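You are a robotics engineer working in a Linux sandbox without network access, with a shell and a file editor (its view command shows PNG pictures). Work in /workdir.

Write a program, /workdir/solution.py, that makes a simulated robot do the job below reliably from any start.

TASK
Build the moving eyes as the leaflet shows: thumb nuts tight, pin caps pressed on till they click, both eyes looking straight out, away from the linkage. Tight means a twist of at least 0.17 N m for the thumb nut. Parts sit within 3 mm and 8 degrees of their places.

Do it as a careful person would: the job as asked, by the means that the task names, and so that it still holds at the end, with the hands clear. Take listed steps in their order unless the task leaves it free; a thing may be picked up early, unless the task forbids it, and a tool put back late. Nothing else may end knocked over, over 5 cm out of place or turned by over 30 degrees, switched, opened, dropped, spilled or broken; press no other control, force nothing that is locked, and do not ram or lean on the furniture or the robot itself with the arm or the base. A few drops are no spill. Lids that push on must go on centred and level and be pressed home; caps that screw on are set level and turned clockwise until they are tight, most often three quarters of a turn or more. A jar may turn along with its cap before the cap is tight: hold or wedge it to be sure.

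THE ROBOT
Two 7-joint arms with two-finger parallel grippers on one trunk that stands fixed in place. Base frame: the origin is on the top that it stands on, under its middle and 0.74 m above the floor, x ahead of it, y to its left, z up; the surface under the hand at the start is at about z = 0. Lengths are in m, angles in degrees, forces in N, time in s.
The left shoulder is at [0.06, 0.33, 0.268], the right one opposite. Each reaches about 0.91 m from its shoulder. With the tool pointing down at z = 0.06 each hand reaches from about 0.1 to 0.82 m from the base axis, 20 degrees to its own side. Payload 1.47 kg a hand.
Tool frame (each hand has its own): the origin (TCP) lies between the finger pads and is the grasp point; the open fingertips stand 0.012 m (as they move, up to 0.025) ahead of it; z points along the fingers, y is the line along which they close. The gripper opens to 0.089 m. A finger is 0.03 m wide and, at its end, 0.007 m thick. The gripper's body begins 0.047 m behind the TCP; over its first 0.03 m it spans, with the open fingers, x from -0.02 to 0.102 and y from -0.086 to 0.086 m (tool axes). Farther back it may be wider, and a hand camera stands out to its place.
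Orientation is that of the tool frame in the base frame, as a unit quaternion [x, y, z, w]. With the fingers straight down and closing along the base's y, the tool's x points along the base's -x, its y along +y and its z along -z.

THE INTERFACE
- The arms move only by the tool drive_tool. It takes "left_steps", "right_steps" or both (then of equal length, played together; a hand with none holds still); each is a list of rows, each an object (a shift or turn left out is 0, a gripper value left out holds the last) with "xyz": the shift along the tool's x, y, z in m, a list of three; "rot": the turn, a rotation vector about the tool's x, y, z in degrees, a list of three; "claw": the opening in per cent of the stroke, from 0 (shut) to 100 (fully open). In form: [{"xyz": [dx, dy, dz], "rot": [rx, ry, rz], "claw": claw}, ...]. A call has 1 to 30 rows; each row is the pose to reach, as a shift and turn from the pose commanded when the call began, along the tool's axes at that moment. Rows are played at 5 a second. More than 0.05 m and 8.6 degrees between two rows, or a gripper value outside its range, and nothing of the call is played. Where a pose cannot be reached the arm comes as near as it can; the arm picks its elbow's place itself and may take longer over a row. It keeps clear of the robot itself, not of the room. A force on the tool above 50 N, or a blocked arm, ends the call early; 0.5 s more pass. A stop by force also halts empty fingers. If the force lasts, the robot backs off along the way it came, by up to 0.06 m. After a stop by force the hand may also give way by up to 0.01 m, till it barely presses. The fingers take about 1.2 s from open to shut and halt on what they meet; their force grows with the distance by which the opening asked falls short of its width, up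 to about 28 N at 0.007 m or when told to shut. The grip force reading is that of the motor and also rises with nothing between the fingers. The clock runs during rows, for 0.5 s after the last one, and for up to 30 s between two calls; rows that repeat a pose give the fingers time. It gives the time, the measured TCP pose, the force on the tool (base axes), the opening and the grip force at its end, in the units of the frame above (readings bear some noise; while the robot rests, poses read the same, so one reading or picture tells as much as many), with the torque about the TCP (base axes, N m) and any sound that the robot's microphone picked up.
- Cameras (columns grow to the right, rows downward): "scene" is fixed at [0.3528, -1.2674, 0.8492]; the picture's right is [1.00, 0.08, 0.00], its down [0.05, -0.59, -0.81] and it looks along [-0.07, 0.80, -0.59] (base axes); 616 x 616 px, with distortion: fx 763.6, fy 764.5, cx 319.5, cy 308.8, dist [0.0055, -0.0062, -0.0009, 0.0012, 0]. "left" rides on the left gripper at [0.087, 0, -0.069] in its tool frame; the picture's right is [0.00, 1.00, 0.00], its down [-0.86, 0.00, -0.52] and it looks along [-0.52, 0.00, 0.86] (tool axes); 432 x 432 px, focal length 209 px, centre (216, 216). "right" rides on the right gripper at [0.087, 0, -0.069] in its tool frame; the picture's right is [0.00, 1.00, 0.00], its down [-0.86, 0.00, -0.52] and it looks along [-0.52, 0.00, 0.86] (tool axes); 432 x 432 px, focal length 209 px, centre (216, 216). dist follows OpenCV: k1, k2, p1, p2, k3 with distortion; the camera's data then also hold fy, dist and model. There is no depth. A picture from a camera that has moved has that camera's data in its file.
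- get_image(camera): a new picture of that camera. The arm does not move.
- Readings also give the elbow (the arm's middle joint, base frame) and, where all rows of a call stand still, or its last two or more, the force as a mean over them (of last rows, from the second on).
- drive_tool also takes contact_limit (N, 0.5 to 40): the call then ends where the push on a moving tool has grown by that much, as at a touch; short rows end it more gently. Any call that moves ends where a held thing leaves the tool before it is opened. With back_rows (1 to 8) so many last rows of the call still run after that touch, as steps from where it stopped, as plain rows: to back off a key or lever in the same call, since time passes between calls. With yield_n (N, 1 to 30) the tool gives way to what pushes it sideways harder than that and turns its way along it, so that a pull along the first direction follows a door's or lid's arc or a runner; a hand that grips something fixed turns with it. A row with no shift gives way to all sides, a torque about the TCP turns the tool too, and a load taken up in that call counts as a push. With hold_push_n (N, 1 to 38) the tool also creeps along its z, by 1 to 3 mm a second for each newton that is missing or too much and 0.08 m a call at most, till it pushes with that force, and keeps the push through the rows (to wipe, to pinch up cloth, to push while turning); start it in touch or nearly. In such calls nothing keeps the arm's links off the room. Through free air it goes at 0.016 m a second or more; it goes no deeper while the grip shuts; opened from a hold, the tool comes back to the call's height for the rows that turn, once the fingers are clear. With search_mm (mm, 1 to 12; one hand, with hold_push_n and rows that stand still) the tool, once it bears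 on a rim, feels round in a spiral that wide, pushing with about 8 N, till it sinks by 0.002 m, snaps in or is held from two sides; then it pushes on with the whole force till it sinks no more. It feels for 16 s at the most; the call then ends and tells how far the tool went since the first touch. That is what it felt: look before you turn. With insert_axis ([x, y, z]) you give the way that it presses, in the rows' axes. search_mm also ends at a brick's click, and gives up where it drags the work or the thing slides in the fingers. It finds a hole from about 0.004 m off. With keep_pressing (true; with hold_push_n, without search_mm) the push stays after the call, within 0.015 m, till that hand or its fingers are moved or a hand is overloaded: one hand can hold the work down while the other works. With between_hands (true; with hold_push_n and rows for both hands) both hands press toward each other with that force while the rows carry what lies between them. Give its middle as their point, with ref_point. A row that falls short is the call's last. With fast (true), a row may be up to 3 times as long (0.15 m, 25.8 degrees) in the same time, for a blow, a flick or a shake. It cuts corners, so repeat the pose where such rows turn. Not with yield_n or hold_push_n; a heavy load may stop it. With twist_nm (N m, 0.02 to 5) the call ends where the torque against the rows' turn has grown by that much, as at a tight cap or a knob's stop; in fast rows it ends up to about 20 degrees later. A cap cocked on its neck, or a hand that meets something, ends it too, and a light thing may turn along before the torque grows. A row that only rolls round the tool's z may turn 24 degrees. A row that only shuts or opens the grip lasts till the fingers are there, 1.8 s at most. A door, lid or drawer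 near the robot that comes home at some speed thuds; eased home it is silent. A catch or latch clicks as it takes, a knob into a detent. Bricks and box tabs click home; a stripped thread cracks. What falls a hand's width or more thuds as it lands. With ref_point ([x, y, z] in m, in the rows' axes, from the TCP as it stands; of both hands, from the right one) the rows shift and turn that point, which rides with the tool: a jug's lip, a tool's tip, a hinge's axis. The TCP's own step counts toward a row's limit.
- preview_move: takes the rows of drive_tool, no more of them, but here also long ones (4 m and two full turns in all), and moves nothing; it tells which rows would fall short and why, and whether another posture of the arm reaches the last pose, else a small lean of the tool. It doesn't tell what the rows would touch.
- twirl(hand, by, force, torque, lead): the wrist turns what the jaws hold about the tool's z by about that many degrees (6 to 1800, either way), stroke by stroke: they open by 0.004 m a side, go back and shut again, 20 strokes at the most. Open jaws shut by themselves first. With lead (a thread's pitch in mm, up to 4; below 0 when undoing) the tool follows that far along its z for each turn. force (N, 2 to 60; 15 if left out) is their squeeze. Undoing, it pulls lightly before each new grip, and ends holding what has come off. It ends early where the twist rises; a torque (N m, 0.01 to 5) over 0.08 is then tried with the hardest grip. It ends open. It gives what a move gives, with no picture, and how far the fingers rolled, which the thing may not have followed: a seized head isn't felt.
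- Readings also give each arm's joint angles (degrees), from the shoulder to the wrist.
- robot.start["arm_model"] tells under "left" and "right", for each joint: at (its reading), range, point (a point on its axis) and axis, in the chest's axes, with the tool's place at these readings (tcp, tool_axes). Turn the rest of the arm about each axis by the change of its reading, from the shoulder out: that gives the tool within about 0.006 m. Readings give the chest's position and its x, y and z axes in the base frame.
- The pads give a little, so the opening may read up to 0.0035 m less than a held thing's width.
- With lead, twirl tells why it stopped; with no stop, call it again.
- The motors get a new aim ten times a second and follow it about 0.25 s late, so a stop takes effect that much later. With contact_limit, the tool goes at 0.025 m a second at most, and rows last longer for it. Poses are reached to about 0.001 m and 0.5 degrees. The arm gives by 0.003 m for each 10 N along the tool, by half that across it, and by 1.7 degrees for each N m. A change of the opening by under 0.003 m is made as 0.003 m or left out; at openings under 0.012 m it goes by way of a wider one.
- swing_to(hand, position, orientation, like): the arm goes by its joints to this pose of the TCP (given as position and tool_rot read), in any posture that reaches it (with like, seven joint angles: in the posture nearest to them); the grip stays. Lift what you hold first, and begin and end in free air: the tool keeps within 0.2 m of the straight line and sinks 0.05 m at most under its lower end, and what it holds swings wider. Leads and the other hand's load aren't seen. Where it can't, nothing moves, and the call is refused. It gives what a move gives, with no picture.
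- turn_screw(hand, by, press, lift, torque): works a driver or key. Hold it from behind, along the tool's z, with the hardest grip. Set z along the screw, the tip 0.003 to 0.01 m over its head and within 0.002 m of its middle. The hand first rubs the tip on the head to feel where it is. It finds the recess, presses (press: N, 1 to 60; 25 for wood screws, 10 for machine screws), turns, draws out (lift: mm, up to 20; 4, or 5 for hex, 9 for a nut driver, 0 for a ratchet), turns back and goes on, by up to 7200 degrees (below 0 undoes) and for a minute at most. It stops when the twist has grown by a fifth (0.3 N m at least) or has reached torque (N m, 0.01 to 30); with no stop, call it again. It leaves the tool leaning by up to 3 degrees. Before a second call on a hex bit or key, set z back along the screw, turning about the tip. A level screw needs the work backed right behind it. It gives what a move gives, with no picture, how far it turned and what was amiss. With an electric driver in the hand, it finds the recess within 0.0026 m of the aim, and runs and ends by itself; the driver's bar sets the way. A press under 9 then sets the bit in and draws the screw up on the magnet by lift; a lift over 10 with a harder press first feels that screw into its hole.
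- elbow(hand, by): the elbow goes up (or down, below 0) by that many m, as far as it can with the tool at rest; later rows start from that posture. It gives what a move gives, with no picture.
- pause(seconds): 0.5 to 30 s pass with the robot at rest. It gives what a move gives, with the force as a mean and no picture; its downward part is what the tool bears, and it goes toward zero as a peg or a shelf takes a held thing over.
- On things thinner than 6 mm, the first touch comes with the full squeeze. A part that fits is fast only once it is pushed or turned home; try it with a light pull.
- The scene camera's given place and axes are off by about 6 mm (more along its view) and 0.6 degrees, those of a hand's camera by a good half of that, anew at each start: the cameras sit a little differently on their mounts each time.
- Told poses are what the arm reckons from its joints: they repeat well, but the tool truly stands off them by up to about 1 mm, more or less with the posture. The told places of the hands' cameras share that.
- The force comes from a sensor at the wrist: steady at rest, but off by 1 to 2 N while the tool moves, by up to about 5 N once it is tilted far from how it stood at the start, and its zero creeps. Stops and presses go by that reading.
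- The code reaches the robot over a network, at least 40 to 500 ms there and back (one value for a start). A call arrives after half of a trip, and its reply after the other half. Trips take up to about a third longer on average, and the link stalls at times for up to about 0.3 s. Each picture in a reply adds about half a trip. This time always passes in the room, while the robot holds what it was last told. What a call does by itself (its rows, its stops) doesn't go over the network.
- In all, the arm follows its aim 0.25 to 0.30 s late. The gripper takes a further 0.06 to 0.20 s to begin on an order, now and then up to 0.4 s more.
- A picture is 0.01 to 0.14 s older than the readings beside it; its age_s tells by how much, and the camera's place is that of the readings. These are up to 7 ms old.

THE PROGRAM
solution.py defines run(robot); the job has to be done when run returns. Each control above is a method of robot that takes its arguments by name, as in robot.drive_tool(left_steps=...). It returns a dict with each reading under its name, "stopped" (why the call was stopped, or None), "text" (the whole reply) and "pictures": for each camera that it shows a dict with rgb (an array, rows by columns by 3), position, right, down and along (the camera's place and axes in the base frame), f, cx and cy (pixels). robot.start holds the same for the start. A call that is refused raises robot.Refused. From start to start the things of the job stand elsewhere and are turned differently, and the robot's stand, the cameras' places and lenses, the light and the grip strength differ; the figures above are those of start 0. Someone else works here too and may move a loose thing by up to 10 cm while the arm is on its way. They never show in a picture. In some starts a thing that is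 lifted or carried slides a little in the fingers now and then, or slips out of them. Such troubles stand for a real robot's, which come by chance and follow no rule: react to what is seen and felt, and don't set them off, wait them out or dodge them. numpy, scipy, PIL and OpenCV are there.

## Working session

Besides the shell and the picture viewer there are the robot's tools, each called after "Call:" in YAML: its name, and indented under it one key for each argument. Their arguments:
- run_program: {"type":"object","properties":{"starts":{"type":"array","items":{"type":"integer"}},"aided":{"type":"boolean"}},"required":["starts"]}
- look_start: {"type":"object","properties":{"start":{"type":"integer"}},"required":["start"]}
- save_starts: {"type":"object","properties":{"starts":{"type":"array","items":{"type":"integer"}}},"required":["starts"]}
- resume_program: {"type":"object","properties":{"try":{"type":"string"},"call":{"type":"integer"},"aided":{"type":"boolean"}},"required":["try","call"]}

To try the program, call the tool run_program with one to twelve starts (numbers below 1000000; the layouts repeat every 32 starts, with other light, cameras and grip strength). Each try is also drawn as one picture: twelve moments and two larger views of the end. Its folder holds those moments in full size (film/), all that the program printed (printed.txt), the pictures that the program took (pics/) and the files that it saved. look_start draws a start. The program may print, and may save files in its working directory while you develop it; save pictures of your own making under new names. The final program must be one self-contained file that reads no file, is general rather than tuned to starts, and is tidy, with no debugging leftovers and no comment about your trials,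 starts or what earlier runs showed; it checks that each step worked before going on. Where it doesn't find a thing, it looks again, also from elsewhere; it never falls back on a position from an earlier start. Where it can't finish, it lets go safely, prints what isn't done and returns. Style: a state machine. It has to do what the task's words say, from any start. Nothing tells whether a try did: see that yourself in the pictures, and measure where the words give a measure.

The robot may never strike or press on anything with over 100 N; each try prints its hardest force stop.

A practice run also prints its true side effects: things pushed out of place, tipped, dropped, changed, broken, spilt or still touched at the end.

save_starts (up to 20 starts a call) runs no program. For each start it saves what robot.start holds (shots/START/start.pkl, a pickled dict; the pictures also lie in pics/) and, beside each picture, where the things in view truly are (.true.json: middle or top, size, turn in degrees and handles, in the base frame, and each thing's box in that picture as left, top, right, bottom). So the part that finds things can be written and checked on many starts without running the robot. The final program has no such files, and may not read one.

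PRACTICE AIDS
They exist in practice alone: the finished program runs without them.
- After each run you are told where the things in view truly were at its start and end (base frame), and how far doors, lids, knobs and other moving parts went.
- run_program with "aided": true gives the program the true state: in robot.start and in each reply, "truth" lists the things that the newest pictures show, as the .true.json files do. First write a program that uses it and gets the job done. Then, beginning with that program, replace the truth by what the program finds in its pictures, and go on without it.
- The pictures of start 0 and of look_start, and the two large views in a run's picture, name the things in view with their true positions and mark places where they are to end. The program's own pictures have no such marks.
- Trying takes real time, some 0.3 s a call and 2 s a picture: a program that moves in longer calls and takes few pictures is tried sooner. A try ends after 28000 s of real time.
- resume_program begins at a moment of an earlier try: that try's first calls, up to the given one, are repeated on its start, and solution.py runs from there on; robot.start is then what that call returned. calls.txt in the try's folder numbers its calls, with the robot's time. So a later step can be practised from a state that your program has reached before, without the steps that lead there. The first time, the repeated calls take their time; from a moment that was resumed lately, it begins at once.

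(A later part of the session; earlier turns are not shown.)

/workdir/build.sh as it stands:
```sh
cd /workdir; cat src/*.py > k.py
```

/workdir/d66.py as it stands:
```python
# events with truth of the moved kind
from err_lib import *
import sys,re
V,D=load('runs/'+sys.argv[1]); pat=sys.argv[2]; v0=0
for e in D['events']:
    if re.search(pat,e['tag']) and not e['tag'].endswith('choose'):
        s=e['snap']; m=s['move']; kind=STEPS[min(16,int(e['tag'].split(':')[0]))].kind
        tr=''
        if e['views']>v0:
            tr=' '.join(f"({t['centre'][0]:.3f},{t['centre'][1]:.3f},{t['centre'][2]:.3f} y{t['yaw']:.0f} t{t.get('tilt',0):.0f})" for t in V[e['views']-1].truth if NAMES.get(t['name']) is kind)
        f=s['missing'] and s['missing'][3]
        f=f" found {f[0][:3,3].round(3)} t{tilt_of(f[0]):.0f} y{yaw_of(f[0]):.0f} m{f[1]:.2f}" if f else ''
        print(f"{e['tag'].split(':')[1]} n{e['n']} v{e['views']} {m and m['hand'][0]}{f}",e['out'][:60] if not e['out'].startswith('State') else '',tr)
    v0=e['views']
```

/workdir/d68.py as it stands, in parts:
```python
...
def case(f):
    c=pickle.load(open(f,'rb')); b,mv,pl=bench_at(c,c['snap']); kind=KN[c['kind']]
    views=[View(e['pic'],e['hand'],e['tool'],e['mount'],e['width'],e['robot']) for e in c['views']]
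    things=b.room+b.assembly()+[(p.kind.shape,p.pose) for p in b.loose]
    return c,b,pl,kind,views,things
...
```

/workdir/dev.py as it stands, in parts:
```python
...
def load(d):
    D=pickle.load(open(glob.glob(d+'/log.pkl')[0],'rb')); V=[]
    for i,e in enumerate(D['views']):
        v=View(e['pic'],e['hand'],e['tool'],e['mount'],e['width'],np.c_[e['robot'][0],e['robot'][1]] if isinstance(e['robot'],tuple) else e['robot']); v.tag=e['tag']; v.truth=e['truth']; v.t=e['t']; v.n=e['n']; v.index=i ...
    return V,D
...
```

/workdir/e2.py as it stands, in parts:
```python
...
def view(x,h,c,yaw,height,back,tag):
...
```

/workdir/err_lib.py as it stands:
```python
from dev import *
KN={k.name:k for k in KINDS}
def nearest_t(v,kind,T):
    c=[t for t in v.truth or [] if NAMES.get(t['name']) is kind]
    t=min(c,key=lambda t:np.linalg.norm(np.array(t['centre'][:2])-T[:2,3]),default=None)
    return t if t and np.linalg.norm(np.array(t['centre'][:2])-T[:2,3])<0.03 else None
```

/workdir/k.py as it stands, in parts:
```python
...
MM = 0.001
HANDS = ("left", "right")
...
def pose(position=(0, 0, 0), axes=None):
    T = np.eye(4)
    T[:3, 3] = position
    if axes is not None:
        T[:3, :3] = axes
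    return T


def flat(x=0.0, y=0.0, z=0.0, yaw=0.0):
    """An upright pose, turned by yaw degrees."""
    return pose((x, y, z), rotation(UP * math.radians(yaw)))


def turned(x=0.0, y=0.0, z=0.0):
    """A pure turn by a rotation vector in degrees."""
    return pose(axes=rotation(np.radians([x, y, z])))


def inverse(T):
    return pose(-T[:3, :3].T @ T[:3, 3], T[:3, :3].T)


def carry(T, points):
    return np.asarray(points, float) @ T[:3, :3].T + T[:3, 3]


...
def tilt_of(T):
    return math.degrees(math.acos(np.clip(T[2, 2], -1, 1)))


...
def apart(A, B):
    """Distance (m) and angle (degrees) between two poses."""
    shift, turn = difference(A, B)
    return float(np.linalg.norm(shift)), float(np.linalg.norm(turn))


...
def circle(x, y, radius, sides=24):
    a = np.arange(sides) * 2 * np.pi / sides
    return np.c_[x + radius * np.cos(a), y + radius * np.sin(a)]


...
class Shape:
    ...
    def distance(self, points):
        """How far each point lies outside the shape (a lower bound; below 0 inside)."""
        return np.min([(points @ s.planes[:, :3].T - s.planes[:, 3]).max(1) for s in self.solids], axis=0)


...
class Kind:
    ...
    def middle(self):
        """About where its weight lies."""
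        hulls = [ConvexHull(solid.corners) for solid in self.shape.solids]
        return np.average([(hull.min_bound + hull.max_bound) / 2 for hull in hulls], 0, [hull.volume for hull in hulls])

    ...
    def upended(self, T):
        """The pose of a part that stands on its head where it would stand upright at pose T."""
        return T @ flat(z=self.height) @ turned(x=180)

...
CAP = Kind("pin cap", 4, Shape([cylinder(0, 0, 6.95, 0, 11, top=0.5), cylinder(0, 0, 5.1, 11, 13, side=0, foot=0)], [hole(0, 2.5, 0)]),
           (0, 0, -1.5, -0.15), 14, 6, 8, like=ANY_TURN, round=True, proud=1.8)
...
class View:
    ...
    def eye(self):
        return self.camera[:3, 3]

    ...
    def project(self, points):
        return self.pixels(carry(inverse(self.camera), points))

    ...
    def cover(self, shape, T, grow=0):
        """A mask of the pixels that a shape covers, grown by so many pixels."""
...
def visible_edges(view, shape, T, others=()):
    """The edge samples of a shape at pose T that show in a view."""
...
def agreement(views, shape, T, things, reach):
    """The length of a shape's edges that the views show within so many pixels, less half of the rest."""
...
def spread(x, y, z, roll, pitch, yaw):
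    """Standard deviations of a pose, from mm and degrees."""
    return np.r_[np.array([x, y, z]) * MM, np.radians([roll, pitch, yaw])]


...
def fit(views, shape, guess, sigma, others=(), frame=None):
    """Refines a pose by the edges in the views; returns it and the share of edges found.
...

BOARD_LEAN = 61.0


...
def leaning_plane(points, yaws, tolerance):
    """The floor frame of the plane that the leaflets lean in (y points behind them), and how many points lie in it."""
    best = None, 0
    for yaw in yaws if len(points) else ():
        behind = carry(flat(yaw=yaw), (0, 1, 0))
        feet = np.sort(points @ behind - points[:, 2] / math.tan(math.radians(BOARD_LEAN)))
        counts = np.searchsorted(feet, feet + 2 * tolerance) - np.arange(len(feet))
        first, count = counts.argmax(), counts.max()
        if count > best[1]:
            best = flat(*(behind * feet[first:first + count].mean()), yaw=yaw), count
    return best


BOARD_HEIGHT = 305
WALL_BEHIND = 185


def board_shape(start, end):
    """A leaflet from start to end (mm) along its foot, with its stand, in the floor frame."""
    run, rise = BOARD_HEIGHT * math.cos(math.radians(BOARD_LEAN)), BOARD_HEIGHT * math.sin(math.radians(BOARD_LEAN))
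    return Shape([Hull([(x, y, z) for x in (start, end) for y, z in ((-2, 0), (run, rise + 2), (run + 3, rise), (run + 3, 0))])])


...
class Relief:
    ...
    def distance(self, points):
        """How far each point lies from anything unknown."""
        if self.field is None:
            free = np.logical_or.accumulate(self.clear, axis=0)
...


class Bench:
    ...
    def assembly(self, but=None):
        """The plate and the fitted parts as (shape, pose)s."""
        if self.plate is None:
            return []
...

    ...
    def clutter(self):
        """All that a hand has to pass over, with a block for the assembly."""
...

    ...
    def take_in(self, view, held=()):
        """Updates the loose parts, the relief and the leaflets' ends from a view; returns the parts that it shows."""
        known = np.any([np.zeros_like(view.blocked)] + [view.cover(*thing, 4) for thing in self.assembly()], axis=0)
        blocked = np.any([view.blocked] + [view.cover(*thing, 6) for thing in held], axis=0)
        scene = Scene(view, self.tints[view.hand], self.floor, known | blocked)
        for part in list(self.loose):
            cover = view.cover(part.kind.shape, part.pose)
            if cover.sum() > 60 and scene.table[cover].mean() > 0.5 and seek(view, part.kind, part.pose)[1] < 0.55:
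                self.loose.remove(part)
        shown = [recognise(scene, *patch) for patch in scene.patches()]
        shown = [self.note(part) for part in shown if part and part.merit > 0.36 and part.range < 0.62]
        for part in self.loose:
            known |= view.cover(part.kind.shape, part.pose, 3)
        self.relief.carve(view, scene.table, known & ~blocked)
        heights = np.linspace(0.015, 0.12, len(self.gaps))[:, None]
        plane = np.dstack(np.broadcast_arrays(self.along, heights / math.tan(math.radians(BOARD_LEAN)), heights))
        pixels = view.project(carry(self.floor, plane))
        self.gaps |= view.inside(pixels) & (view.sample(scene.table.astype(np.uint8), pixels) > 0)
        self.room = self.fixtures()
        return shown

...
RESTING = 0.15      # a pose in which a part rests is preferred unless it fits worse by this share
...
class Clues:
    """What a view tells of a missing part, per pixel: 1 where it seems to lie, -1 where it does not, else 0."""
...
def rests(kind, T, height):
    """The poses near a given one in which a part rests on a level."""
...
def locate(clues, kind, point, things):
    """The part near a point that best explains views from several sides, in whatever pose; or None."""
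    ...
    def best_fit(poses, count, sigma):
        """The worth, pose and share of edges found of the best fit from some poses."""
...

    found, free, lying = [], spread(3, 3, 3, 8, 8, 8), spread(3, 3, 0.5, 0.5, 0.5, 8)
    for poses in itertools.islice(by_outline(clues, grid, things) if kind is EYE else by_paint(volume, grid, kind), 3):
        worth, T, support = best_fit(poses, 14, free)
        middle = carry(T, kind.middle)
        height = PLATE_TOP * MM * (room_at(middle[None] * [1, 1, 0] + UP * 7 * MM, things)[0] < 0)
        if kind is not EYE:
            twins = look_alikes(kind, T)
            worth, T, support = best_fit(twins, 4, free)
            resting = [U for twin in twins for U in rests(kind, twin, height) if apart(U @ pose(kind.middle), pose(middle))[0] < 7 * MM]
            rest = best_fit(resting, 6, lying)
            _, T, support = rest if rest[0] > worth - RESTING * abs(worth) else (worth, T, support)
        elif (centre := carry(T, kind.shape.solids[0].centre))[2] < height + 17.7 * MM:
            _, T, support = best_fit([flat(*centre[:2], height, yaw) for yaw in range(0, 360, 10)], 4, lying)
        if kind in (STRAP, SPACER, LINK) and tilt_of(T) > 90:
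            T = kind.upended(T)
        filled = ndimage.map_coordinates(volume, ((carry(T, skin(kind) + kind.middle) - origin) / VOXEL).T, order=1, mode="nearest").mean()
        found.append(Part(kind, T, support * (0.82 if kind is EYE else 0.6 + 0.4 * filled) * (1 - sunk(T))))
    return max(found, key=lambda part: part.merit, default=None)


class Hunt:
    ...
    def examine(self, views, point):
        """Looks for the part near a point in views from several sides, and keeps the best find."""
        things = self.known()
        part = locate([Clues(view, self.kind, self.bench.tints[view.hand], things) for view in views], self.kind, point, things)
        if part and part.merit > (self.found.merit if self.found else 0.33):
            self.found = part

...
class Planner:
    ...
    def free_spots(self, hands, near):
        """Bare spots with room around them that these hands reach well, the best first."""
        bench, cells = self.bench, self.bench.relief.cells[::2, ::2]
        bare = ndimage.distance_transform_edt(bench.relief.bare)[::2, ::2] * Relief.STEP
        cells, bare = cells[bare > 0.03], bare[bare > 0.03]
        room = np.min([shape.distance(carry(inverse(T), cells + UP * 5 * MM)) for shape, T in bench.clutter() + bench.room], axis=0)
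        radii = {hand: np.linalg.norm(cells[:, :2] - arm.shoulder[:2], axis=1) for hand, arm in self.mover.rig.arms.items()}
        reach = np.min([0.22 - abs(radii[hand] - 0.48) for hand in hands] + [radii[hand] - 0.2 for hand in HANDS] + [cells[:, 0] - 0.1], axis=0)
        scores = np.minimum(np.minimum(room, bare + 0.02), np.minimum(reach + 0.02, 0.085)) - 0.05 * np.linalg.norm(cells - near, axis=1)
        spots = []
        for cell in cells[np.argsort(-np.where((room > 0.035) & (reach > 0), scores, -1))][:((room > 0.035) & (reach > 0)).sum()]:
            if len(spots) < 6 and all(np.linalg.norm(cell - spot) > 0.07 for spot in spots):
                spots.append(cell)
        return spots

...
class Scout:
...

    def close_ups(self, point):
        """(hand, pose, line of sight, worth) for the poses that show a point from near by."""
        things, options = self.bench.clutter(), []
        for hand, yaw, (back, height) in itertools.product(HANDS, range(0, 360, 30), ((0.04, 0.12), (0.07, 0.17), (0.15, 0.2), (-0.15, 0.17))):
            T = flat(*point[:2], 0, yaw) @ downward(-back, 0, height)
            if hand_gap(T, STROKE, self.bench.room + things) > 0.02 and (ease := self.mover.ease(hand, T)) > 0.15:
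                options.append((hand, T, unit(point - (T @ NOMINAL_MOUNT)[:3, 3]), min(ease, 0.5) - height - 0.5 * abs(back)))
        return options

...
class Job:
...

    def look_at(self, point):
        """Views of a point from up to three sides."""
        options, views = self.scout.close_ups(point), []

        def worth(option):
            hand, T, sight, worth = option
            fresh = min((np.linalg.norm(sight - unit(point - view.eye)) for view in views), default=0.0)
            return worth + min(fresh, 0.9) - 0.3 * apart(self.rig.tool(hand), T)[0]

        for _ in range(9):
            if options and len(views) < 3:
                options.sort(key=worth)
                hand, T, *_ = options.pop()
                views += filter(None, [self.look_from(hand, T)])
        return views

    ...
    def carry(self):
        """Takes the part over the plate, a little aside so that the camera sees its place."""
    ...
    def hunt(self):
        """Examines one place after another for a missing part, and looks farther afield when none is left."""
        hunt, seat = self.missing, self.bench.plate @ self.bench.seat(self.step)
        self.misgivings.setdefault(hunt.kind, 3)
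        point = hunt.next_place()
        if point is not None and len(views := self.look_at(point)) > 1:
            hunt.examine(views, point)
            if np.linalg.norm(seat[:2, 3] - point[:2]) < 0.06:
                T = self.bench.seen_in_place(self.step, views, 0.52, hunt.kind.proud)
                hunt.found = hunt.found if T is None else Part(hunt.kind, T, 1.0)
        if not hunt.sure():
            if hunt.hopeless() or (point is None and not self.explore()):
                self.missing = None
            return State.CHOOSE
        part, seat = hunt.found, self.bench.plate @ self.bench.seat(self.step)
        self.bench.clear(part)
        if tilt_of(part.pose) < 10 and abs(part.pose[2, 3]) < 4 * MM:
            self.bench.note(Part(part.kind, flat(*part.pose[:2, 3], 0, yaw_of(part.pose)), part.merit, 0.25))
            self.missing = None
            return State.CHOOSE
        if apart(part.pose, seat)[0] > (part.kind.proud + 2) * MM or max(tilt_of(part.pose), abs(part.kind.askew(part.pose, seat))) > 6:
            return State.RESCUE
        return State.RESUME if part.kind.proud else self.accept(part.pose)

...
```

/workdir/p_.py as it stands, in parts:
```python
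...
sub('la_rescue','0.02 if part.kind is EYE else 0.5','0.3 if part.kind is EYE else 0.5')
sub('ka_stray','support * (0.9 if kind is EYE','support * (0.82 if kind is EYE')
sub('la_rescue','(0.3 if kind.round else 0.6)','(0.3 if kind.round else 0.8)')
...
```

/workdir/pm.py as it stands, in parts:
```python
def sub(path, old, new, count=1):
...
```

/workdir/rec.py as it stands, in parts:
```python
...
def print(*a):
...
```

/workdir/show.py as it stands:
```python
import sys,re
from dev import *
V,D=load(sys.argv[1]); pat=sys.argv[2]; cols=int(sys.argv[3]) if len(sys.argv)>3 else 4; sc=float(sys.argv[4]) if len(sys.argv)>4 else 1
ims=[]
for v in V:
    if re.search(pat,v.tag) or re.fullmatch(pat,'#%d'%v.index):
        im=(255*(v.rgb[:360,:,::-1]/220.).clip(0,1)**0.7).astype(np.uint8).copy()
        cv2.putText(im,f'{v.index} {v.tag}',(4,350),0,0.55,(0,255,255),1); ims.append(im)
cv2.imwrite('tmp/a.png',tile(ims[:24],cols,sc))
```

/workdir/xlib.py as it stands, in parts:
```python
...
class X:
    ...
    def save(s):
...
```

```bash
cd /workdir; sh build.sh; ls runs | sed 's/_.*//' | uniq -c | tail -22 | tr '\n' ' '; ls tmp/loc | sed 's/_.*//' | uniq -c | tr '\n' ' '; python3 d67.py runs/041_* runs/042_* runs/046_*; rm -f tmp/loc/046_start182_1[5-9]?.pkl tmp/loc/046_start182_[23]??.pkl; time python3 d68.py cap 'pin cap'
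```

```text
      1 025       1 026       1 027      12 028       1 029       1 030      12 031       1 032       1 033       1 034       6 035       1 036       1 037       1 038       1 039       1 040      12 041      12 042       1 043       1 044       1 045      12 046      15 028       3 031      86 035       8 037       6 038       3 039      23 040 44
present 17 good 11 good&sure 11 bad&sure 1 time 5.2
028_start0_138    pin cap     z61 t0    -> m0.25 d73.5 t90
028_start0_194    pin cap     z61 t0    -> m0.31 d48.6 t130
035_start33_146   pin cap     z16 t180  -> m0.40 d1.3 t90
035_start33_149   pin cap     z16 t180  -> m0.32 d162.1 t71
035_start33_202   pin cap     z8 t134  -> m0.63 d1.3 t60
046_start182_132  pin cap     z7 t180  -> m0.37 d0.7 t90
absent [('2_start129_119', 'pin c', np.float64(0.72)), ('2_start129_123', 'pin c', np.float64(0.75)), ('6_start182_124', 'pin c', np.float64(0.58))] 10
real	1m13.010s
user	2m13.728s
sys	0m6.759s
```

```bash
cd /workdir; cat > d82.py <<'E'
from d68 import *
from PIL import Image
def dbg(name):
    c,b,pl,kind,views,things=case('tmp/loc/'+name+'.pkl')
    ts=[t for e in c['views'] for t in e['truth'] if t['name']=='pin cap']
    p=locate([Clues(v,kind,b.tints[v.hand],things) for v in views],kind,c['point'],things)
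    T=p.pose; cen=carry(T,kind.middle); t=min(ts,key=lambda t:np.linalg.norm(t['centre']-cen))
    print(name,t['centre'],t['yaw'],t['tilt'],'found c',cen,f't{tilt_of(T):.0f} m{p.merit:.2f} agree {agreement(views,kind.shape,T,things,1.5):.0f}')
    h=0.009*(t['centre'][2]>0.014)
    for nm,U in (('up',flat(*t['centre'][:2],h)),('down',kind.upended(flat(*t['centre'][:2],h)))):
        U,s=fit(views,kind.shape,U,spread(3,3,.5,.5,.5,8),things,np.eye(4)); print('   ',nm,U[:3,3],round(s,2),round(agreement(views,kind.shape,U,things,1.5)))
    ims=[]
    for v in views:
        im=cv2.resize((255*(v.rgb/160.).clip(0,1)**0.6).astype(np.uint8),None,fx=5,fy=5,interpolation=cv2.INTER_CUBIC); raw=im.copy()
        for q in v.project(carry(T,visible_edges(v,kind.shape,T,things)[:,:3])): cv2.circle(im,tuple(int(x) for x in (q+0.5)*5),1,(255,0,0),-1)
        u,w=((v.project(cen[None])[0]+.5)*5).astype(int)
        for x in (raw,im): x=np.pad(x,((100,100),(100,100),(0,0))); ims.append(x[w:w+200,u:u+200])
    return np.hstack(ims+[np.zeros_like(ims[0])]*(6-len(ims)))
Image.fromarray(np.vstack([dbg(n) for n in sys.argv[1:]])).save('tmp/a.png')
E
python3 d82.py 046_start182_124 046_start182_132 035_start33_146 035_start33_202
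```

```text
046_start182_124 [0.297, 0.031, 0.007] -153.0 0 found c [0.297 0.031 0.007] t90 m0.58 agree 33
    up [0.297 0.03  0.   ] 0.58 28
    down [0.296 0.032 0.013] 0.48 13
046_start182_132 [0.315, 0.228, 0.007] -141.0 180 found c [0.316 0.229 0.007] t90 m0.37 agree 24
    up [0.317 0.229 0.   ] 0.49 17
    down [0.315 0.228 0.013] 0.61 24
035_start33_146 [0.375, -0.086, 0.016] -77.0 180 found c [ 0.374 -0.086  0.017] t90 m0.40 agree 25
    up [ 0.376 -0.084  0.009] 0.55 21
    down [ 0.375 -0.086  0.022] 0.72 36
035_start33_202 [0.321, 0.25, 0.008] -69.0 134 found c [0.321 0.251 0.009] t60 m0.63 agree 29
    up [0.321 0.251 0.   ] 0.48 14
    down [0.32  0.251 0.013] 0.44 9
```

View /workdir/tmp/a.png

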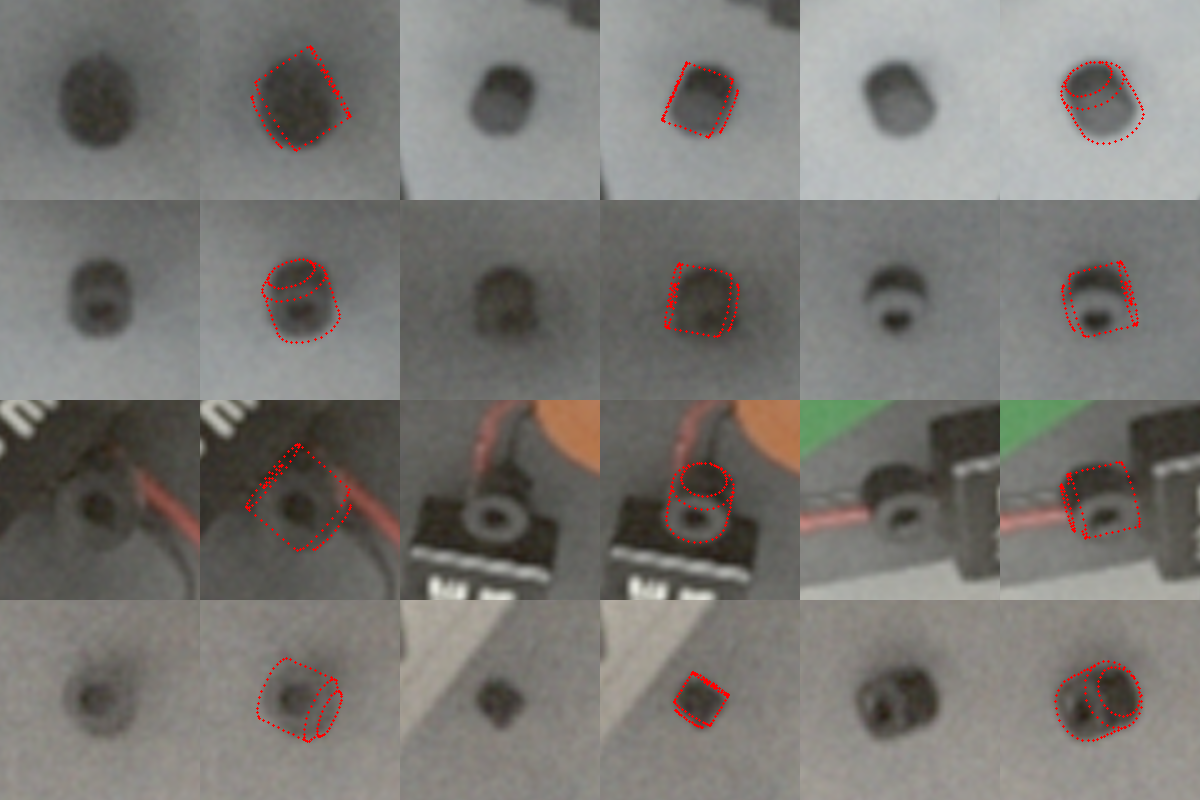

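```bash
cd /workdir; cat > d83.py <<'E'
from d68 import *
def hyps(kind,cen,h):
    out={'up':[flat(*cen[:2],h)],'down':[kind.upended(flat(*cen[:2],h))]}
    out['side']=[flat(*cen[:2],h+kind.radius,yaw)@turned(y=90)@pose(-kind.middle) for yaw in range(0,360,20)]
    return out
def one(f):
    c,b,pl,kind,views,things=case(f)
    ts=[t for e in c['views'] for t in e['truth'] if t['name']=='pin cap' and t['centre'][2]<0.02]
    t=min(ts,key=lambda t:np.linalg.norm(t['centre'][:2]-c['point'][:2]),default=None)
    if t is None or np.linalg.norm(t['centre'][:2]-c['point'][:2])>0.075: return None
    things=[(s,T) for s,T in things if s is not kind.shape or np.linalg.norm(T[:2,3]-t['centre'][:2])>0.01]
    things=[(shape, T) for shape, T in things if shape.distance(carry(inverse(T), [c['point']]))[0] < 0.2]
    h=0.009*(t['centre'][2]>0.014); R={}
    for nm,L in hyps(kind,np.array(t['centre'])+[0.001,-0.001,0],h).items():
        R[nm]=[fit(views,kind.shape,U,spread(3,3,.5,.5,.5,8),things,np.eye(4)) for U in L]
    return f,t,R
if __name__=='__main__':
    F=[f for f in sorted(glob.glob('tmp/loc/*')) if pickle.load(open(f,'rb'))['kind']=='pin cap']
    R=[r for r in mp.Pool(2).map(one,F,1) if r]; pickle.dump(R,open('tmp/caps.pkl','wb'))
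    for f,t,H in R:
        c,b,pl,kind,views,things=case(f); things=[(s,T) for s,T in things if s is not kind.shape or np.linalg.norm(T[:2,3]-t['centre'][:2])>0.01]
        print(f"{f[8:-4]:18s} t{t['tilt']:<4d} z{t['centre'][2]*1e3:.0f}",' | '.join(nm+' '+' '.join(f"{max(agreement(views,kind.shape,U,things,r) for U,s in L):3.0f}" for r in (1.5,0.8))+f" {max(s for U,s in L):.2f}" for nm,L in H.items()))
E
time python3 d83.py
```

```text
035_start33_146    t180  z16 up  19   3 0.53 | down  36  21 0.72 | side  21   4 0.55
035_start33_149    t180  z16 up  21   6 0.57 | down  32  16 0.69 | side  18   3 0.53
035_start33_186    t180  z7 up  23   3 0.54 | down  43  28 0.82 | side  27   8 0.61
035_start33_194    t90   z7 up  19  -3 0.51 | down  18  -0 0.53 | side  35  14 0.69
035_start33_198    t180  z7 up  22   1 0.53 | down  38  21 0.73 | side  26   4 0.58
035_start33_202    t134  z8 up  14  -3 0.47 | down   7  -5 0.41 | side  19   2 0.55
035_start33_206    t134  z8 up  11  -6 0.43 | down   9  -5 0.43 | side  22   6 0.57
035_start33_214    t0    z7 up  31  11 0.65 | down  19   3 0.57 | side  33  17 0.71
042_start135_118   t90   z7 up  24   3 0.56 | down  23   4 0.58 | side  53  43 0.87
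042_start135_122   t0    z7 up  57  41 0.85 | down  27  13 0.63 | side  30  12 0.63
042_start148_123   t90   z7 up  21   2 0.54 | down  19   2 0.56 | side  32  14 0.66
042_start148_127   t0    z7 up  49  33 0.80 | down  24  11 0.60 | side  32  14 0.66
046_start182_128   t90   z7 up  20   3 0.54 | down  15  -1 0.51 | side  25  10 0.63
046_start182_132   t180  z7 up  15  -1 0.48 | down  24   7 0.60 | side  23   5 0.57
046_start222_134   t0    z7 up  42  20 0.73 | down  21   6 0.58 | side  28   8 0.62
real	0m6.407s
user	0m8.408s
sys	0m0.265s
```

```bash
cd /workdir; sed -n 1,96p src/e_vision.py; cat pm.py; cat build.sh; sed -n 125,164p src/la_rescue.py
```

```text
# ---------------------------------------------------------------- pictures and edge fitting

GRIPPER_ROW = 352
EDGE_CONTRAST = 0.035


def grown(mask, pixels):
    disc = cv2.getStructuringElement(cv2.MORPH_ELLIPSE, (2 * pixels + 1,) * 2)
    return cv2.dilate(mask.astype(np.uint8), disc) > 0


class View:
    """A picture from a hand camera, with the camera's pose and what the fingers hide."""

    def __init__(self, picture, hand, tool, mount, width, robot):
        self.rgb = picture["rgb"]
        self.f, self.centre = picture["f"], np.array([picture["cx"], picture["cy"]]) - 0.5
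        self.hand, self.tool, self.mount, self.width, self.robot = hand, tool, mount, width, robot
        red, green, blue = np.log(self.rgb.astype(np.float32) + 20).transpose(2, 0, 1)
        light = cv2.GaussianBlur((red + green + blue) / 3, (0, 0), 0.6)
        tints = cv2.GaussianBlur(np.dstack([0.6 * (red - green), 0.6 * ((red + green) / 2 - blue)]), (0, 0), 0.8)
        self.colour = np.dstack([light, tints])

    @property
    def camera(self):
        return self.tool @ self.mount

    @property
    def eye(self):
        return self.camera[:3, 3]

    def pixels(self, local):
        """Pixels of points in the camera's frame."""
        return self.centre + self.f * local[..., :2] / np.maximum(local[..., 2:], 1e-3)

    def project(self, points):
        return self.pixels(carry(inverse(self.camera), points))

    def rays(self, pixels):
        xy = (np.asarray(pixels, float) - self.centre) / self.f
        return np.concatenate([xy, np.ones_like(xy[..., :1])], -1) @ self.camera[:3, :3].T

    def on_level(self, pixels, z):
        rays = self.rays(pixels)
        return self.eye + rays * ((z - self.eye[2]) / np.minimum(rays[..., 2:], -1e-3))

    def inside(self, pixels, border=3):
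        u, v = pixels[..., 0], pixels[..., 1]
        return (u > border) & (v > border) & (u < self.rgb.shape[1] - 1 - border) & (v < GRIPPER_ROW)

    def sample(self, image, pixels):
        pixels = np.asarray(pixels, np.float32)
        rows = pixels.reshape(-1, pixels.shape[-2], 2)
        values = cv2.remap(image, rows, None, cv2.INTER_LINEAR, borderMode=cv2.BORDER_REPLICATE)
        return values.reshape(pixels.shape[:-1] + image.shape[2:])

    def slopes(self):
        """Per pixel, the colour gradient's square: along columns less along rows, mixed term, and sum."""
        dx = cv2.Sobel(self.colour, cv2.CV_32F, 1, 0, scale=1 / 8)
        dy = cv2.Sobel(self.colour, cv2.CV_32F, 0, 1, scale=1 / 8)
        return np.dstack([(dx * dx - dy * dy).sum(2), 2 * (dx * dy).sum(2), (dx * dx + dy * dy).sum(2)])

    def grain(self):
        """Per pixel, the edge's direction as cosine and sine of twice its angle, scaled by its clearness."""
        slopes = cv2.GaussianBlur(self.slopes, (0, 0), 0.8)
        return slopes[..., :2] / (slopes[..., 2:] + EDGE_CONTRAST ** 2)

    def cover(self, shape, T, grow=0):
        """A mask of the pixels that a shape covers, grown by so many pixels."""
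        mask = np.zeros(self.rgb.shape[:2], np.uint8)
        for solid in shape.solids:
            local = carry(inverse(self.camera) @ T, solid.corners)
            if local[:, 2].min() < 0.01:
                front, back = local[local[:, 2] > 0.01], local[local[:, 2] <= 0.01]
                cuts = [a + (b - a) * (a[2] - 0.01) / (a[2] - b[2]) for a in front for b in back]
                local = np.vstack([front, *cuts])
            if len(local):
                cv2.fillConvexPoly(mask, cv2.convexHull(np.round(self.pixels(local) * 4).astype(np.int32)), 1, shift=2)
        return grown(mask, grow)

    def blocked(self):
        """A mask of the pixels that the robot itself may cover."""
        rows, columns = np.mgrid[:self.rgb.shape[0]:2, :self.rgb.shape[1]:2]
        rays = self.rays(np.dstack([columns, rows]))
        rays /= np.linalg.norm(rays, axis=2, keepdims=True)
        offsets = self.robot[:, :3] - self.eye
        along = rays @ offsets.T
        hit = ((along > 0) & ((offsets ** 2).sum(1) - along ** 2 < (self.robot[:, 3] + 4 * MM) ** 2)).any(2)
        mask = cv2.resize((hit | (rows >= GRIPPER_ROW)).astype(np.uint8), self.rgb.shape[1::-1], interpolation=cv2.INTER_NEAREST)
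        return (mask > 0) | self.cover(finger_shape(round(self.width / MM)), self.tool, 3) | self.cover(*POLE_FOOT, 2)

def sub(path, old, new, count=1):
    p='/workdir/src/'+path+'.py'; s=open(p).read()
    assert s.count(old)>=1, ('missing',path,old[:60])
    assert count!=1 or s.count(old)==1, ('many',path,old[:60])
    open(p,'w').write(s.replace(old,new))
def between(path, start, end, new):
    p='/workdir/src/'+path+'.py'; s=open(p).read()
    assert s.count(start)==1, ('start',path,start,s.count(start))
    a=s.index(start); b=s.index(end,a+1) if end else len(s)
    open(p,'w').write(s[:a]+new+s[b:])
cd /workdir; cat src/*.py > k.py
        if best and option.score < 1.2 * best.score:
            break
        room = (finger_gap(option.pick, option.opening, things + [(part.kind.shape, part.pose)]) - 0.5 * MM) / (2 * MM)
        if option.score * min(room, 1.0) <= (1.1 * best.score if best else 0.0) or finger_gap(option.pick, option.width - 2 * MM, things) < 0:
            continue
        for hand in HANDS:
            comfort = planner.comfort(hand, option.pick, option.opening, [], MM, backed(option.pick, APPROACH))
            move = dataclasses.replace(option, hand=hand, score=min(room, comfort))
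            for spot, yaw in itertools.product(spots[hand], range(0, 360, 45)):
                if option.score * math.sqrt(move.score) <= (1.1 * best.score if best else 0.0):
                    break
                found = planner.set_down(move, spot, yaw)
                found.score = option.score * math.sqrt(max(found.score, 0.0))
                if found.score > (best.score if best else 0.0):
                    best = found
    return best


def plan_drag(planner, part):
    """How the fingertips draw a hemmed-in part by its top toward the open, or None. A ball rolls along under them."""
    things, middle = planner.bench.around(but=part) + planner.bench.assembly(), carry(part.pose, part.kind.middle)
    body, lead = carry(part.pose, part.kind.outline), DRAG / 2 * (part.kind is EYE)
    ways = level(circle(0, 0, 1000, 18), 0)

    def sunk(shift):
        return (room_at(body + shift + 3 * MM * UP, things) < 0).mean()

    costs = np.array([30 * max(sunk(way * DRAG * k / 3) for k in (1, 2, 3)) + 10 * np.mean([sunk(way * DRAG + 0.015 * side) for side in ways])
                      for way in ways])
    options = []
    for way, cost in zip(ways, costs - costs.min()):
        for hand, turn, lean in itertools.product(HANDS, *(((0, 180), (0,)) if lead else (range(0, 360, 90), (0, 15, -15)))):
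            first = fingertips_on([*(middle - way * lead)[:2], body[:, 2].max()], math.degrees(math.atan2(way[1], way[0])) + turn, lean)
            options.append(Drag(math.exp(-cost) * (1 - abs(lean) / 20), part, hand, first, pose(way * (DRAG + 2 * lead)) @ first))
    best = None
    for drag in sorted(options, key=lambda drag: -drag.score):
        if drag.score > (best.score if best else 0.01):
            drag.score *= min(planner.comfort(drag.hand, T, 0.0, things, 3 * MM) for T in (drag.first, drag.last))
            best = drag if drag.score > (best.score if best else 0.01) else best
    return best
```

```bash
cd /workdir; python3 - <<'E'
from pm import *
sub('k_bench','''        """Updates the loose parts, the relief and the leaflets' ends from a view; returns the parts that it shows."""
        known = np.any([np.zeros_like(view.blocked)] + [view.cover(*thing, 4) for thing in self.assembly()], axis=0)
        blocked = np.any([view.blocked] + [view.cover(*thing, 6) for thing in held], axis=0)
''','''        """Updates the loose parts, the relief and the leaflets' ends from a view; returns the parts that it shows.

        The leaflets are left out of a view from behind, for their backs look like the table.
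        """
        _, y, z = carry(inverse(self.floor), view.eye)
        backs = self.room if y > z / BOARD_SLOPE - 0.03 else []
        known = np.any([np.zeros_like(view.blocked)] + [view.cover(*thing, 4) for thing in self.assembly()], axis=0)
        blocked = np.any([view.blocked] + [view.cover(*thing, 6) for thing in (*held, *backs)], axis=0)
''')
sub('k_bench','heights / math.tan(math.radians(BOARD_LEAN))','heights / BOARD_SLOPE')
sub('f_room','BOARD_LEAN = 61.0\n','BOARD_SLOPE = math.tan(math.radians(61))\nBOARD_TOP = 267         # mm\nWALL_BEHIND = 185       # mm\n')
sub('f_room','points[:, 2] / math.tan(math.radians(BOARD_LEAN))','points[:, 2] / BOARD_SLOPE')
sub('f_room','''BOARD_HEIGHT = 305
WALL_BEHIND = 185


''','')
sub('f_room','run, rise = BOARD_HEIGHT * math.cos(math.radians(BOARD_LEAN)), BOARD_HEIGHT * math.sin(math.radians(BOARD_LEAN))','run, rise = BOARD_TOP / BOARD_SLOPE, BOARD_TOP')
sub('l_plan','''- 0.05 * np.linalg.norm(cells - near, axis=1)
        spots = []''','''- 0.05 * np.linalg.norm(cells - near, axis=1)
        scores -= 0.04 * (carry(inverse(bench.floor), cells)[:, 1] > -0.03)
        spots = []''')
sub('l_plan','"""Bare spots with room around them that these hands reach well, the best first."""','"""Bare spots with room around them that these hands reach well, the best first; those by the wall count less."""')
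sub('ka_stray','''            resting = [U for twin in twins for U in rests(kind, twin, height) if apart(U @ pose(kind.middle), pose(middle))[0] < 7 * MM]
            rest = best_fit(resting, 6, lying)
            _, T, support = rest if rest[0] > worth - RESTING * abs(worth) else (worth, T, support)
''','''            standing = [flat(*middle[:2], height), kind.upended(flat(*middle[:2], height))] if kind is CAP else []
            for resting in ([U for twin in twins for U in rests(kind, twin, height)], standing):
                rest = best_fit([U for U in resting if apart(U @ pose(kind.middle), pose(middle))[0] < 7 * MM], 6, lying)
                worth, T, support = rest if rest[0] > worth - RESTING * abs(worth) else (worth, T, support)
''')
E
grep -n "BOARD_LEAN\|BOARD_HEIGHT" src/* *.py | grep -v "^k.py\|^solution" | head; sh build.sh; python3 d68.py cap 'pin cap'; python3 d82.py 046_start182_124 046_start182_132 035_start33_146 035_start33_149 035_start33_214 | grep found
```

```text
present 17 good 13 good&sure 11 bad&sure 1 time 4.9
028_start0_138    pin cap     z61 t0    -> m0.26 d47.2 t180
028_start0_194    pin cap     z61 t0    -> m0.31 d48.6 t130
035_start33_146   pin cap     z16 t180  -> m0.49 d0.3 t180
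035_start33_149   pin cap     z16 t180  -> m0.32 d162.1 t71
035_start33_202   pin cap     z8 t134  -> m0.63 d1.3 t60
046_start182_132  pin cap     z7 t180  -> m0.37 d0.5 t180
absent [('2_start129_119', 'pin c', np.float64(0.72)), ('2_start129_123', 'pin c', np.float64(0.75)), ('6_start182_124', 'pin c', np.float64(0.58))] 10
046_start182_124 [0.297, 0.031, 0.007] -153.0 0 found c [0.297 0.031 0.007] t90 m0.58 agree 33
046_start182_132 [0.315, 0.228, 0.007] -141.0 180 found c [0.315 0.228 0.007] t180 m0.37 agree 24
035_start33_146 [0.375, -0.086, 0.016] -77.0 180 found c [ 0.375 -0.086  0.016] t180 m0.49 agree 36
035_start33_149 [0.375, -0.086, 0.016] -77.0 180 found c [ 0.52  -0.02   0.042] t71 m0.32 agree 17
035_start33_214 [0.318, 0.227, 0.007] -46.0 0 found c [0.319 0.227 0.006] t0 m0.59 agree 31
```

```bash
cd /workdir; python3 - <<'E'
from pm import *
sub('l_plan','''    def close_ups(self, point):
        """(hand, pose, line of sight, worth) for the poses that show a point from near by."""
        things, options = self.bench.clutter(), []
        for hand, yaw, (back, height) in itertools.product(HANDS, range(0, 360, 30), ((0.04, 0.12), (0.07, 0.17), (0.15, 0.2), (-0.15, 0.17))):
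''','''    def close_ups(self, point, tiny):
        """(hand, pose, line of sight, worth) for the poses that show a point from near by, and a tiny thing from nearer still."""
        things, options = self.bench.clutter(), []
        stands = ((0.01, 0.06), (0.02, 0.085)) * tiny + ((0.04, 0.12), (0.07, 0.17), (0.15, 0.2), (-0.15, 0.17))
        for hand, yaw, (back, height) in itertools.product(HANDS, range(0, 360, 30), stands):
''')
sub('m_job','''    def look_at(self, point):
        """Views of a point from up to three sides."""
        options, views = self.scout.close_ups(point), []
''','''    def look_at(self, point, tiny=False):
        """Views of a point from up to three sides."""
        options, views = self.scout.close_ups(point, tiny), []
''')
sub('m_job','len(views := self.look_at(point)) > 1','len(views := self.look_at(point, hunt.kind is CAP)) > 1')
E
sh build.sh; cat mkres.py | head -50; python3 mkres.py 046_start182 569 13
```

```text
# mkres.py RUN CALL [last step index] [extra.py]: solution.py that goes on from the first 'choose' event at that call
import sys,pickle,base64,zlib,os
from k import *
run,n=sys.argv[1],int(sys.argv[2]); last=int(sys.argv[3]) if len(sys.argv)>3 else 99
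D=pickle.load(open('runs/'+run+'/log.pkl','rb'))
e=[e for e in D['events'] if e['n']==n][0]; s=e['snap']
slack=[st.name for st in STEPS if st.kind is NUT and not any(t==f'The {st.name} is tight.' for g,t in D['prints'] if int(g.split(':')[0])<=int(e['tag'].split(':')[0]))]
blob=base64.b64encode(zlib.compress(pickle.dumps(dict(s=s,X=D['extra'],slack=slack,start={k:D['start'][k] for k in ('arm_model','chest position','chest axes')})))).decode()
open('tmp/res.py','w').write(f'''
import base64,zlib
RES=_pickle.loads(zlib.decompress(base64.b64decode({blob!r})))
_init=Proxy.__init__
def _init2(s,r):
    _init(s,r); s.start=dict(r.start,**RES['start'])
Proxy.__init__=_init2
def _orient(self):
    s,X=RES['s'],RES['X']; KN={{k.name:k for k in KINDS}}; self.rig.mounts=dict(s['mounts'])
    b=self.bench=Bench(X['floor'],X['tints'],[np.zeros(3)]+[a.shoulder for a in self.rig.arms.values()])
    b.relief.clear=np.unpackbits(X['clear'])[:b.relief.clear.size].reshape(b.relief.clear.shape)>0; b.relief.bare=X['bare']; b.gaps=X['gaps']; b.room=b.fixtures(); self.mover.room=b.room
    b.plate=s['plate']; b.loose=[Part(KN[n],T,m,r) for n,T,m,r in s['loose']]; b.fitted={{k:Part([x for x in STEPS if x.name==k][0].kind,T) for k,T in s['fitted'].items()}}
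    self.planner,self.scout=Planner(self.mover,b),Scout(self.mover,b); self.scout.wanted*=0.01; self.uncalibrated=[]; self.slack_nuts=RES['slack']
    if s['missing']: self.missing=Hunt(b,KN[s['missing'][0]],s['missing'][1]); self.doubtful=True; self.scout.doubt(s['missing'][1],0.15)
    self.doubtful|=self.step is None
    return State.CHOOSE
Job.orient=_orient
_choose=Job.choose
def _choose2(self):
    if self.step and STEPS.index(self.step)>{last} and not self.doubtful: return State.RETIRE
    return _choose(self)
Job.choose=_choose2
''')
os.system('sh mk.sh tmp/res.py '+' '.join(sys.argv[4:])); print(e['tag'],slack)
13:recover []
```

Call:
resume_program:
  try: "runs/046_start182"
  call: 569
  aided: true

```text
start 182: the program ran to its end; ended at 1217 s after 70 calls; force stops 0; side effects: none; picture: runs/047_start182/film.png
truly, at the start (base frame, m): eye drive plate middle [0.327, -0.132, 0.024], turned -48.0 degrees; white spacer middle [0.136, -0.282, 0.009], turned -145.0 degrees; blue eye lever middle [0.158, -0.064, 0.013], turned 137.0 degrees; eyeball middle [0.204, -0.289, 0.017], turned -32.0 degrees; white spacer middle [0.075, 0.007, 0.009], turned 54.0 degrees; blue eye lever middle [0.372, 0.016, 0.013], turned 102.0 degrees; eyeball middle [0.183, 0.04, 0.017], turned 16.0 degrees; gear motor middle [0.615, -0.302, 0.017], turned -148.0 degrees; motor strap middle [0.384, -0.31, 0.004], turned 45.0 degrees; orange crank wheel middle [0.455, -0.431, 0.014], turned -78.0 degrees; red tie bar middle [0.159, 0.152, 0.012], turned -57.0 degrees; green link middle [0.688, -0.219, 0.004], turned 161.0 degrees; thumb nut middle [0.461, -0.048, 0.007], turned -125.0 degrees; thumb nut middle [0.545, -0.21, 0.007], turned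 -165.0 degrees; pin cap middle [0.218, -0.011, 0.007], turned -166.0 degrees; pin cap middle [0.288, 0.061, 0.007], turned -137.0 degrees
truly, at the end (base frame, m): eye drive plate middle [0.327, -0.133, 0.024], turned -48.0 degrees; white spacer middle [0.29, -0.176, 0.018], turned 50.0 degrees; blue eye lever middle [0.254, -0.103, 0.04], turned 38.0 degrees; eyeball middle [0.204, -0.289, 0.017], turned -32.0 degrees; white spacer middle [0.237, -0.116, 0.018], turned 82.0 degrees; blue eye lever middle [0.307, -0.162, 0.04], turned 38.0 degrees; eyeball middle [0.183, 0.04, 0.017], turned 16.0 degrees; gear motor middle [0.396, -0.154, 0.025], turned -49.0 degrees; motor strap middle [0.412, -0.171, 0.035], turned 41.0 degrees; orange crank wheel middle [0.381, -0.136, 0.047], turned -44.0 degrees; red tie bar middle [0.298, -0.119, 0.049], turned -48.0 degrees; green link middle [0.335, -0.132, 0.049], turned -20.0 degrees; thumb nut middle [0.39, -0.191, 0.045], turned 85.0 degrees; thumb nut middle [0.435, -0.152, 0.045], turned 6.0 degrees; pin cap middle [0.325, -0.149, 0.052], turned -162.0 degrees; pin cap middle [0.297, 0.031, 0.007], turned -153.0 degrees
Not done: crank's cap, first eye, second eye.
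real 248s robot 1217s calls 70 pics 11
```

```bash
cd /workdir; python3 d66.py 047_start182 '^13:' | head -24 | cut -c1-200; python3 show.py runs/047_start182 '.' 6 0.5
```

```text
hunt n13 v3 None  (0.323,-0.147,0.052 y-159 t0) (0.297,0.031,0.007 y-153 t0)
inspect n23 v6 None  (0.323,-0.147,0.052 y-159 t0) (0.297,0.031,0.007 y-153 t0)
approach n33 v7 l  (0.323,-0.147,0.052 y-159 t0) (0.297,0.031,0.007 y-153 t0)
grasp n38 v8 l  (0.323,-0.147,0.052 y-159 t0) (0.297,0.031,0.007 y-153 t0)
carry n42 v9 l  (0.323,-0.147,0.052 y-159 t0) (0.297,0.031,0.007 y-153 t0)
aim n45 v10 l  (0.323,-0.147,0.052 y-159 t0) (0.297,0.031,0.007 y-153 t0)
insert n47 v10 l  
release n49 v10 l  
press n66 v10 l  
verify n67 v11 l  (0.325,-0.149,0.052 y-162 t0) (0.297,0.031,0.007 y-153 t0)
```

View /workdir/tmp/a.png

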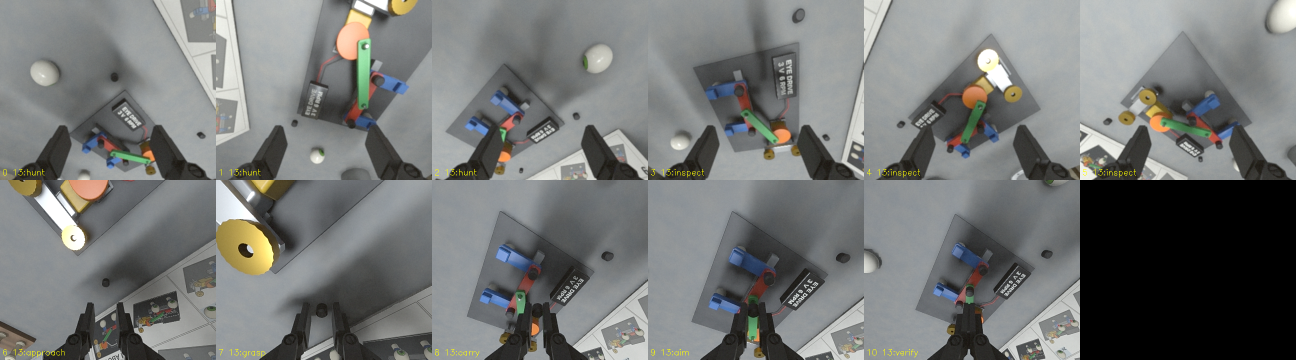

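```bash
cd /workdir; python3 - <<'E'
from pm import *
sub('ka_stray','''        """Looks for the part near a point in views from several sides, and keeps the best find."""
        things = self.known()
        part = locate([Clues(view, self.kind, self.bench.tints[view.hand], things) for view in views], self.kind, point, things)
''','''        """Looks for the part in views of a point and keeps the best find. One far from that point is due for a look of its own."""
        things = self.known()
        part = locate([Clues(view, self.kind, self.bench.tints[view.hand], things) for view in views], self.kind, point, things)
        if part and part.merit > 0.4 and np.linalg.norm(part.pose[:2, 3] - point[:2]) > 0.04:
            self.places.append((-0.2, part.pose[:3, 3] * [1, 1, 0]))
            part.merit -= 0.1
''')
E
sh build.sh; python3 ev.py 046_start191 '^6:' | cut -c1-200 | head -20; python3 ev.py 046_start208 '^9:' | cut -c1-200 | head -20
```

```text
6:choose n337-337 v85-85 real0 cpu0 dt0 l turn180 lean0 hold-8 st0 sc0.88 [ 0.278 -0.316]  
6:approach n337-342 v85-86 real3 cpu0 dt6 
6:grasp n342-347 v86-87 real5 cpu0 dt8 
6:carry n347-351 v87-88 real5 cpu0 dt5 
6:aim n351-354 v88-89 real3 cpu0 dt4 
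6:insert n354-358 v89-89 real14 cpu0 dt12 NoWay('the left hand has no way to [ 0.268 -0.122  0.05 ]')
6:recover n358-359 v89-89 real2 cpu0 dt1 
6:set_down n359-367 v89-90 real10 cpu0 dt13 
6:choose n367-367 v90-90 real0 cpu0 dt0 l turn180 lean0 hold-8 st0 sc1.00 [ 0.278 -0.317] [ 0.28 -0.32] 
6:inspect n367-379 v90-93 real12 cpu2 dt19 
6:choose n379-379 v93-93 real0 cpu0 dt0 l turn0 lean0 hold-8 st0 sc0.58 [ 0.278 -0.317]  
6:approach n379-384 v93-94 real5 cpu0 dt8 
6:grasp n384-389 v94-95 real5 cpu0 dt8 
6:carry n389-394 v95-96 real5 cpu0 dt5 
6:aim n394-397 v96-97 real3 cpu0 dt4 
6:insert n397-401 v97-97 real15 cpu0 dt14 
6:release n401-403 v97-97 real2 cpu0 dt2 
6:verify n403-404 v97-98 real0 cpu0 dt0 
9:choose n461-461 v98-98 real0 cpu0 dt0 l turn0 lean0 hold0 st0 sc0.92 [ 0.17  -0.137]  
9:approach n461-468 v98-99 real6 cpu0 dt9 
9:grasp n468-473 v99-100 real5 cpu0 dt8 
9:carry n473-477 v100-101 real4 cpu0 dt4 
9:aim n477-480 v101-102 real3 cpu0 dt4 
9:insert n480-483 v102-102 real15 cpu0 dt8 NoWay('the left hand has no way to [ 0.285 -0.243  0.061]')
9:recover n483-484 v102-102 real3 cpu0 dt1 
9:set_down n484-492 v102-103 real12 cpu0 dt15 
9:choose n492-492 v103-103 real0 cpu0 dt0 l turn0 lean0 hold0 st0 sc1.00 [ 0.17  -0.137] [0.32 0.05] 
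9:inspect n492-506 v103-106 real13 cpu1 dt19 
9:choose n506-506 v106-106 real0 cpu0 dt0 l turn0 lean0 hold0 st180 sc0.57 [0.321 0.05 ]  
9:approach n506-512 v106-107 real4 cpu0 dt7 
9:grasp n512-517 v107-108 real5 cpu0 dt8 
9:carry n517-521 v108-109 real4 cpu0 dt3 
9:aim n521-524 v109-110 real3 cpu0 dt4 
9:insert n524-528 v110-110 real18 cpu0 dt14 
9:release n528-530 v110-110 real3 cpu0 dt3 
9:verify n530-531 v110-111 real1 cpu0 dt0 
```

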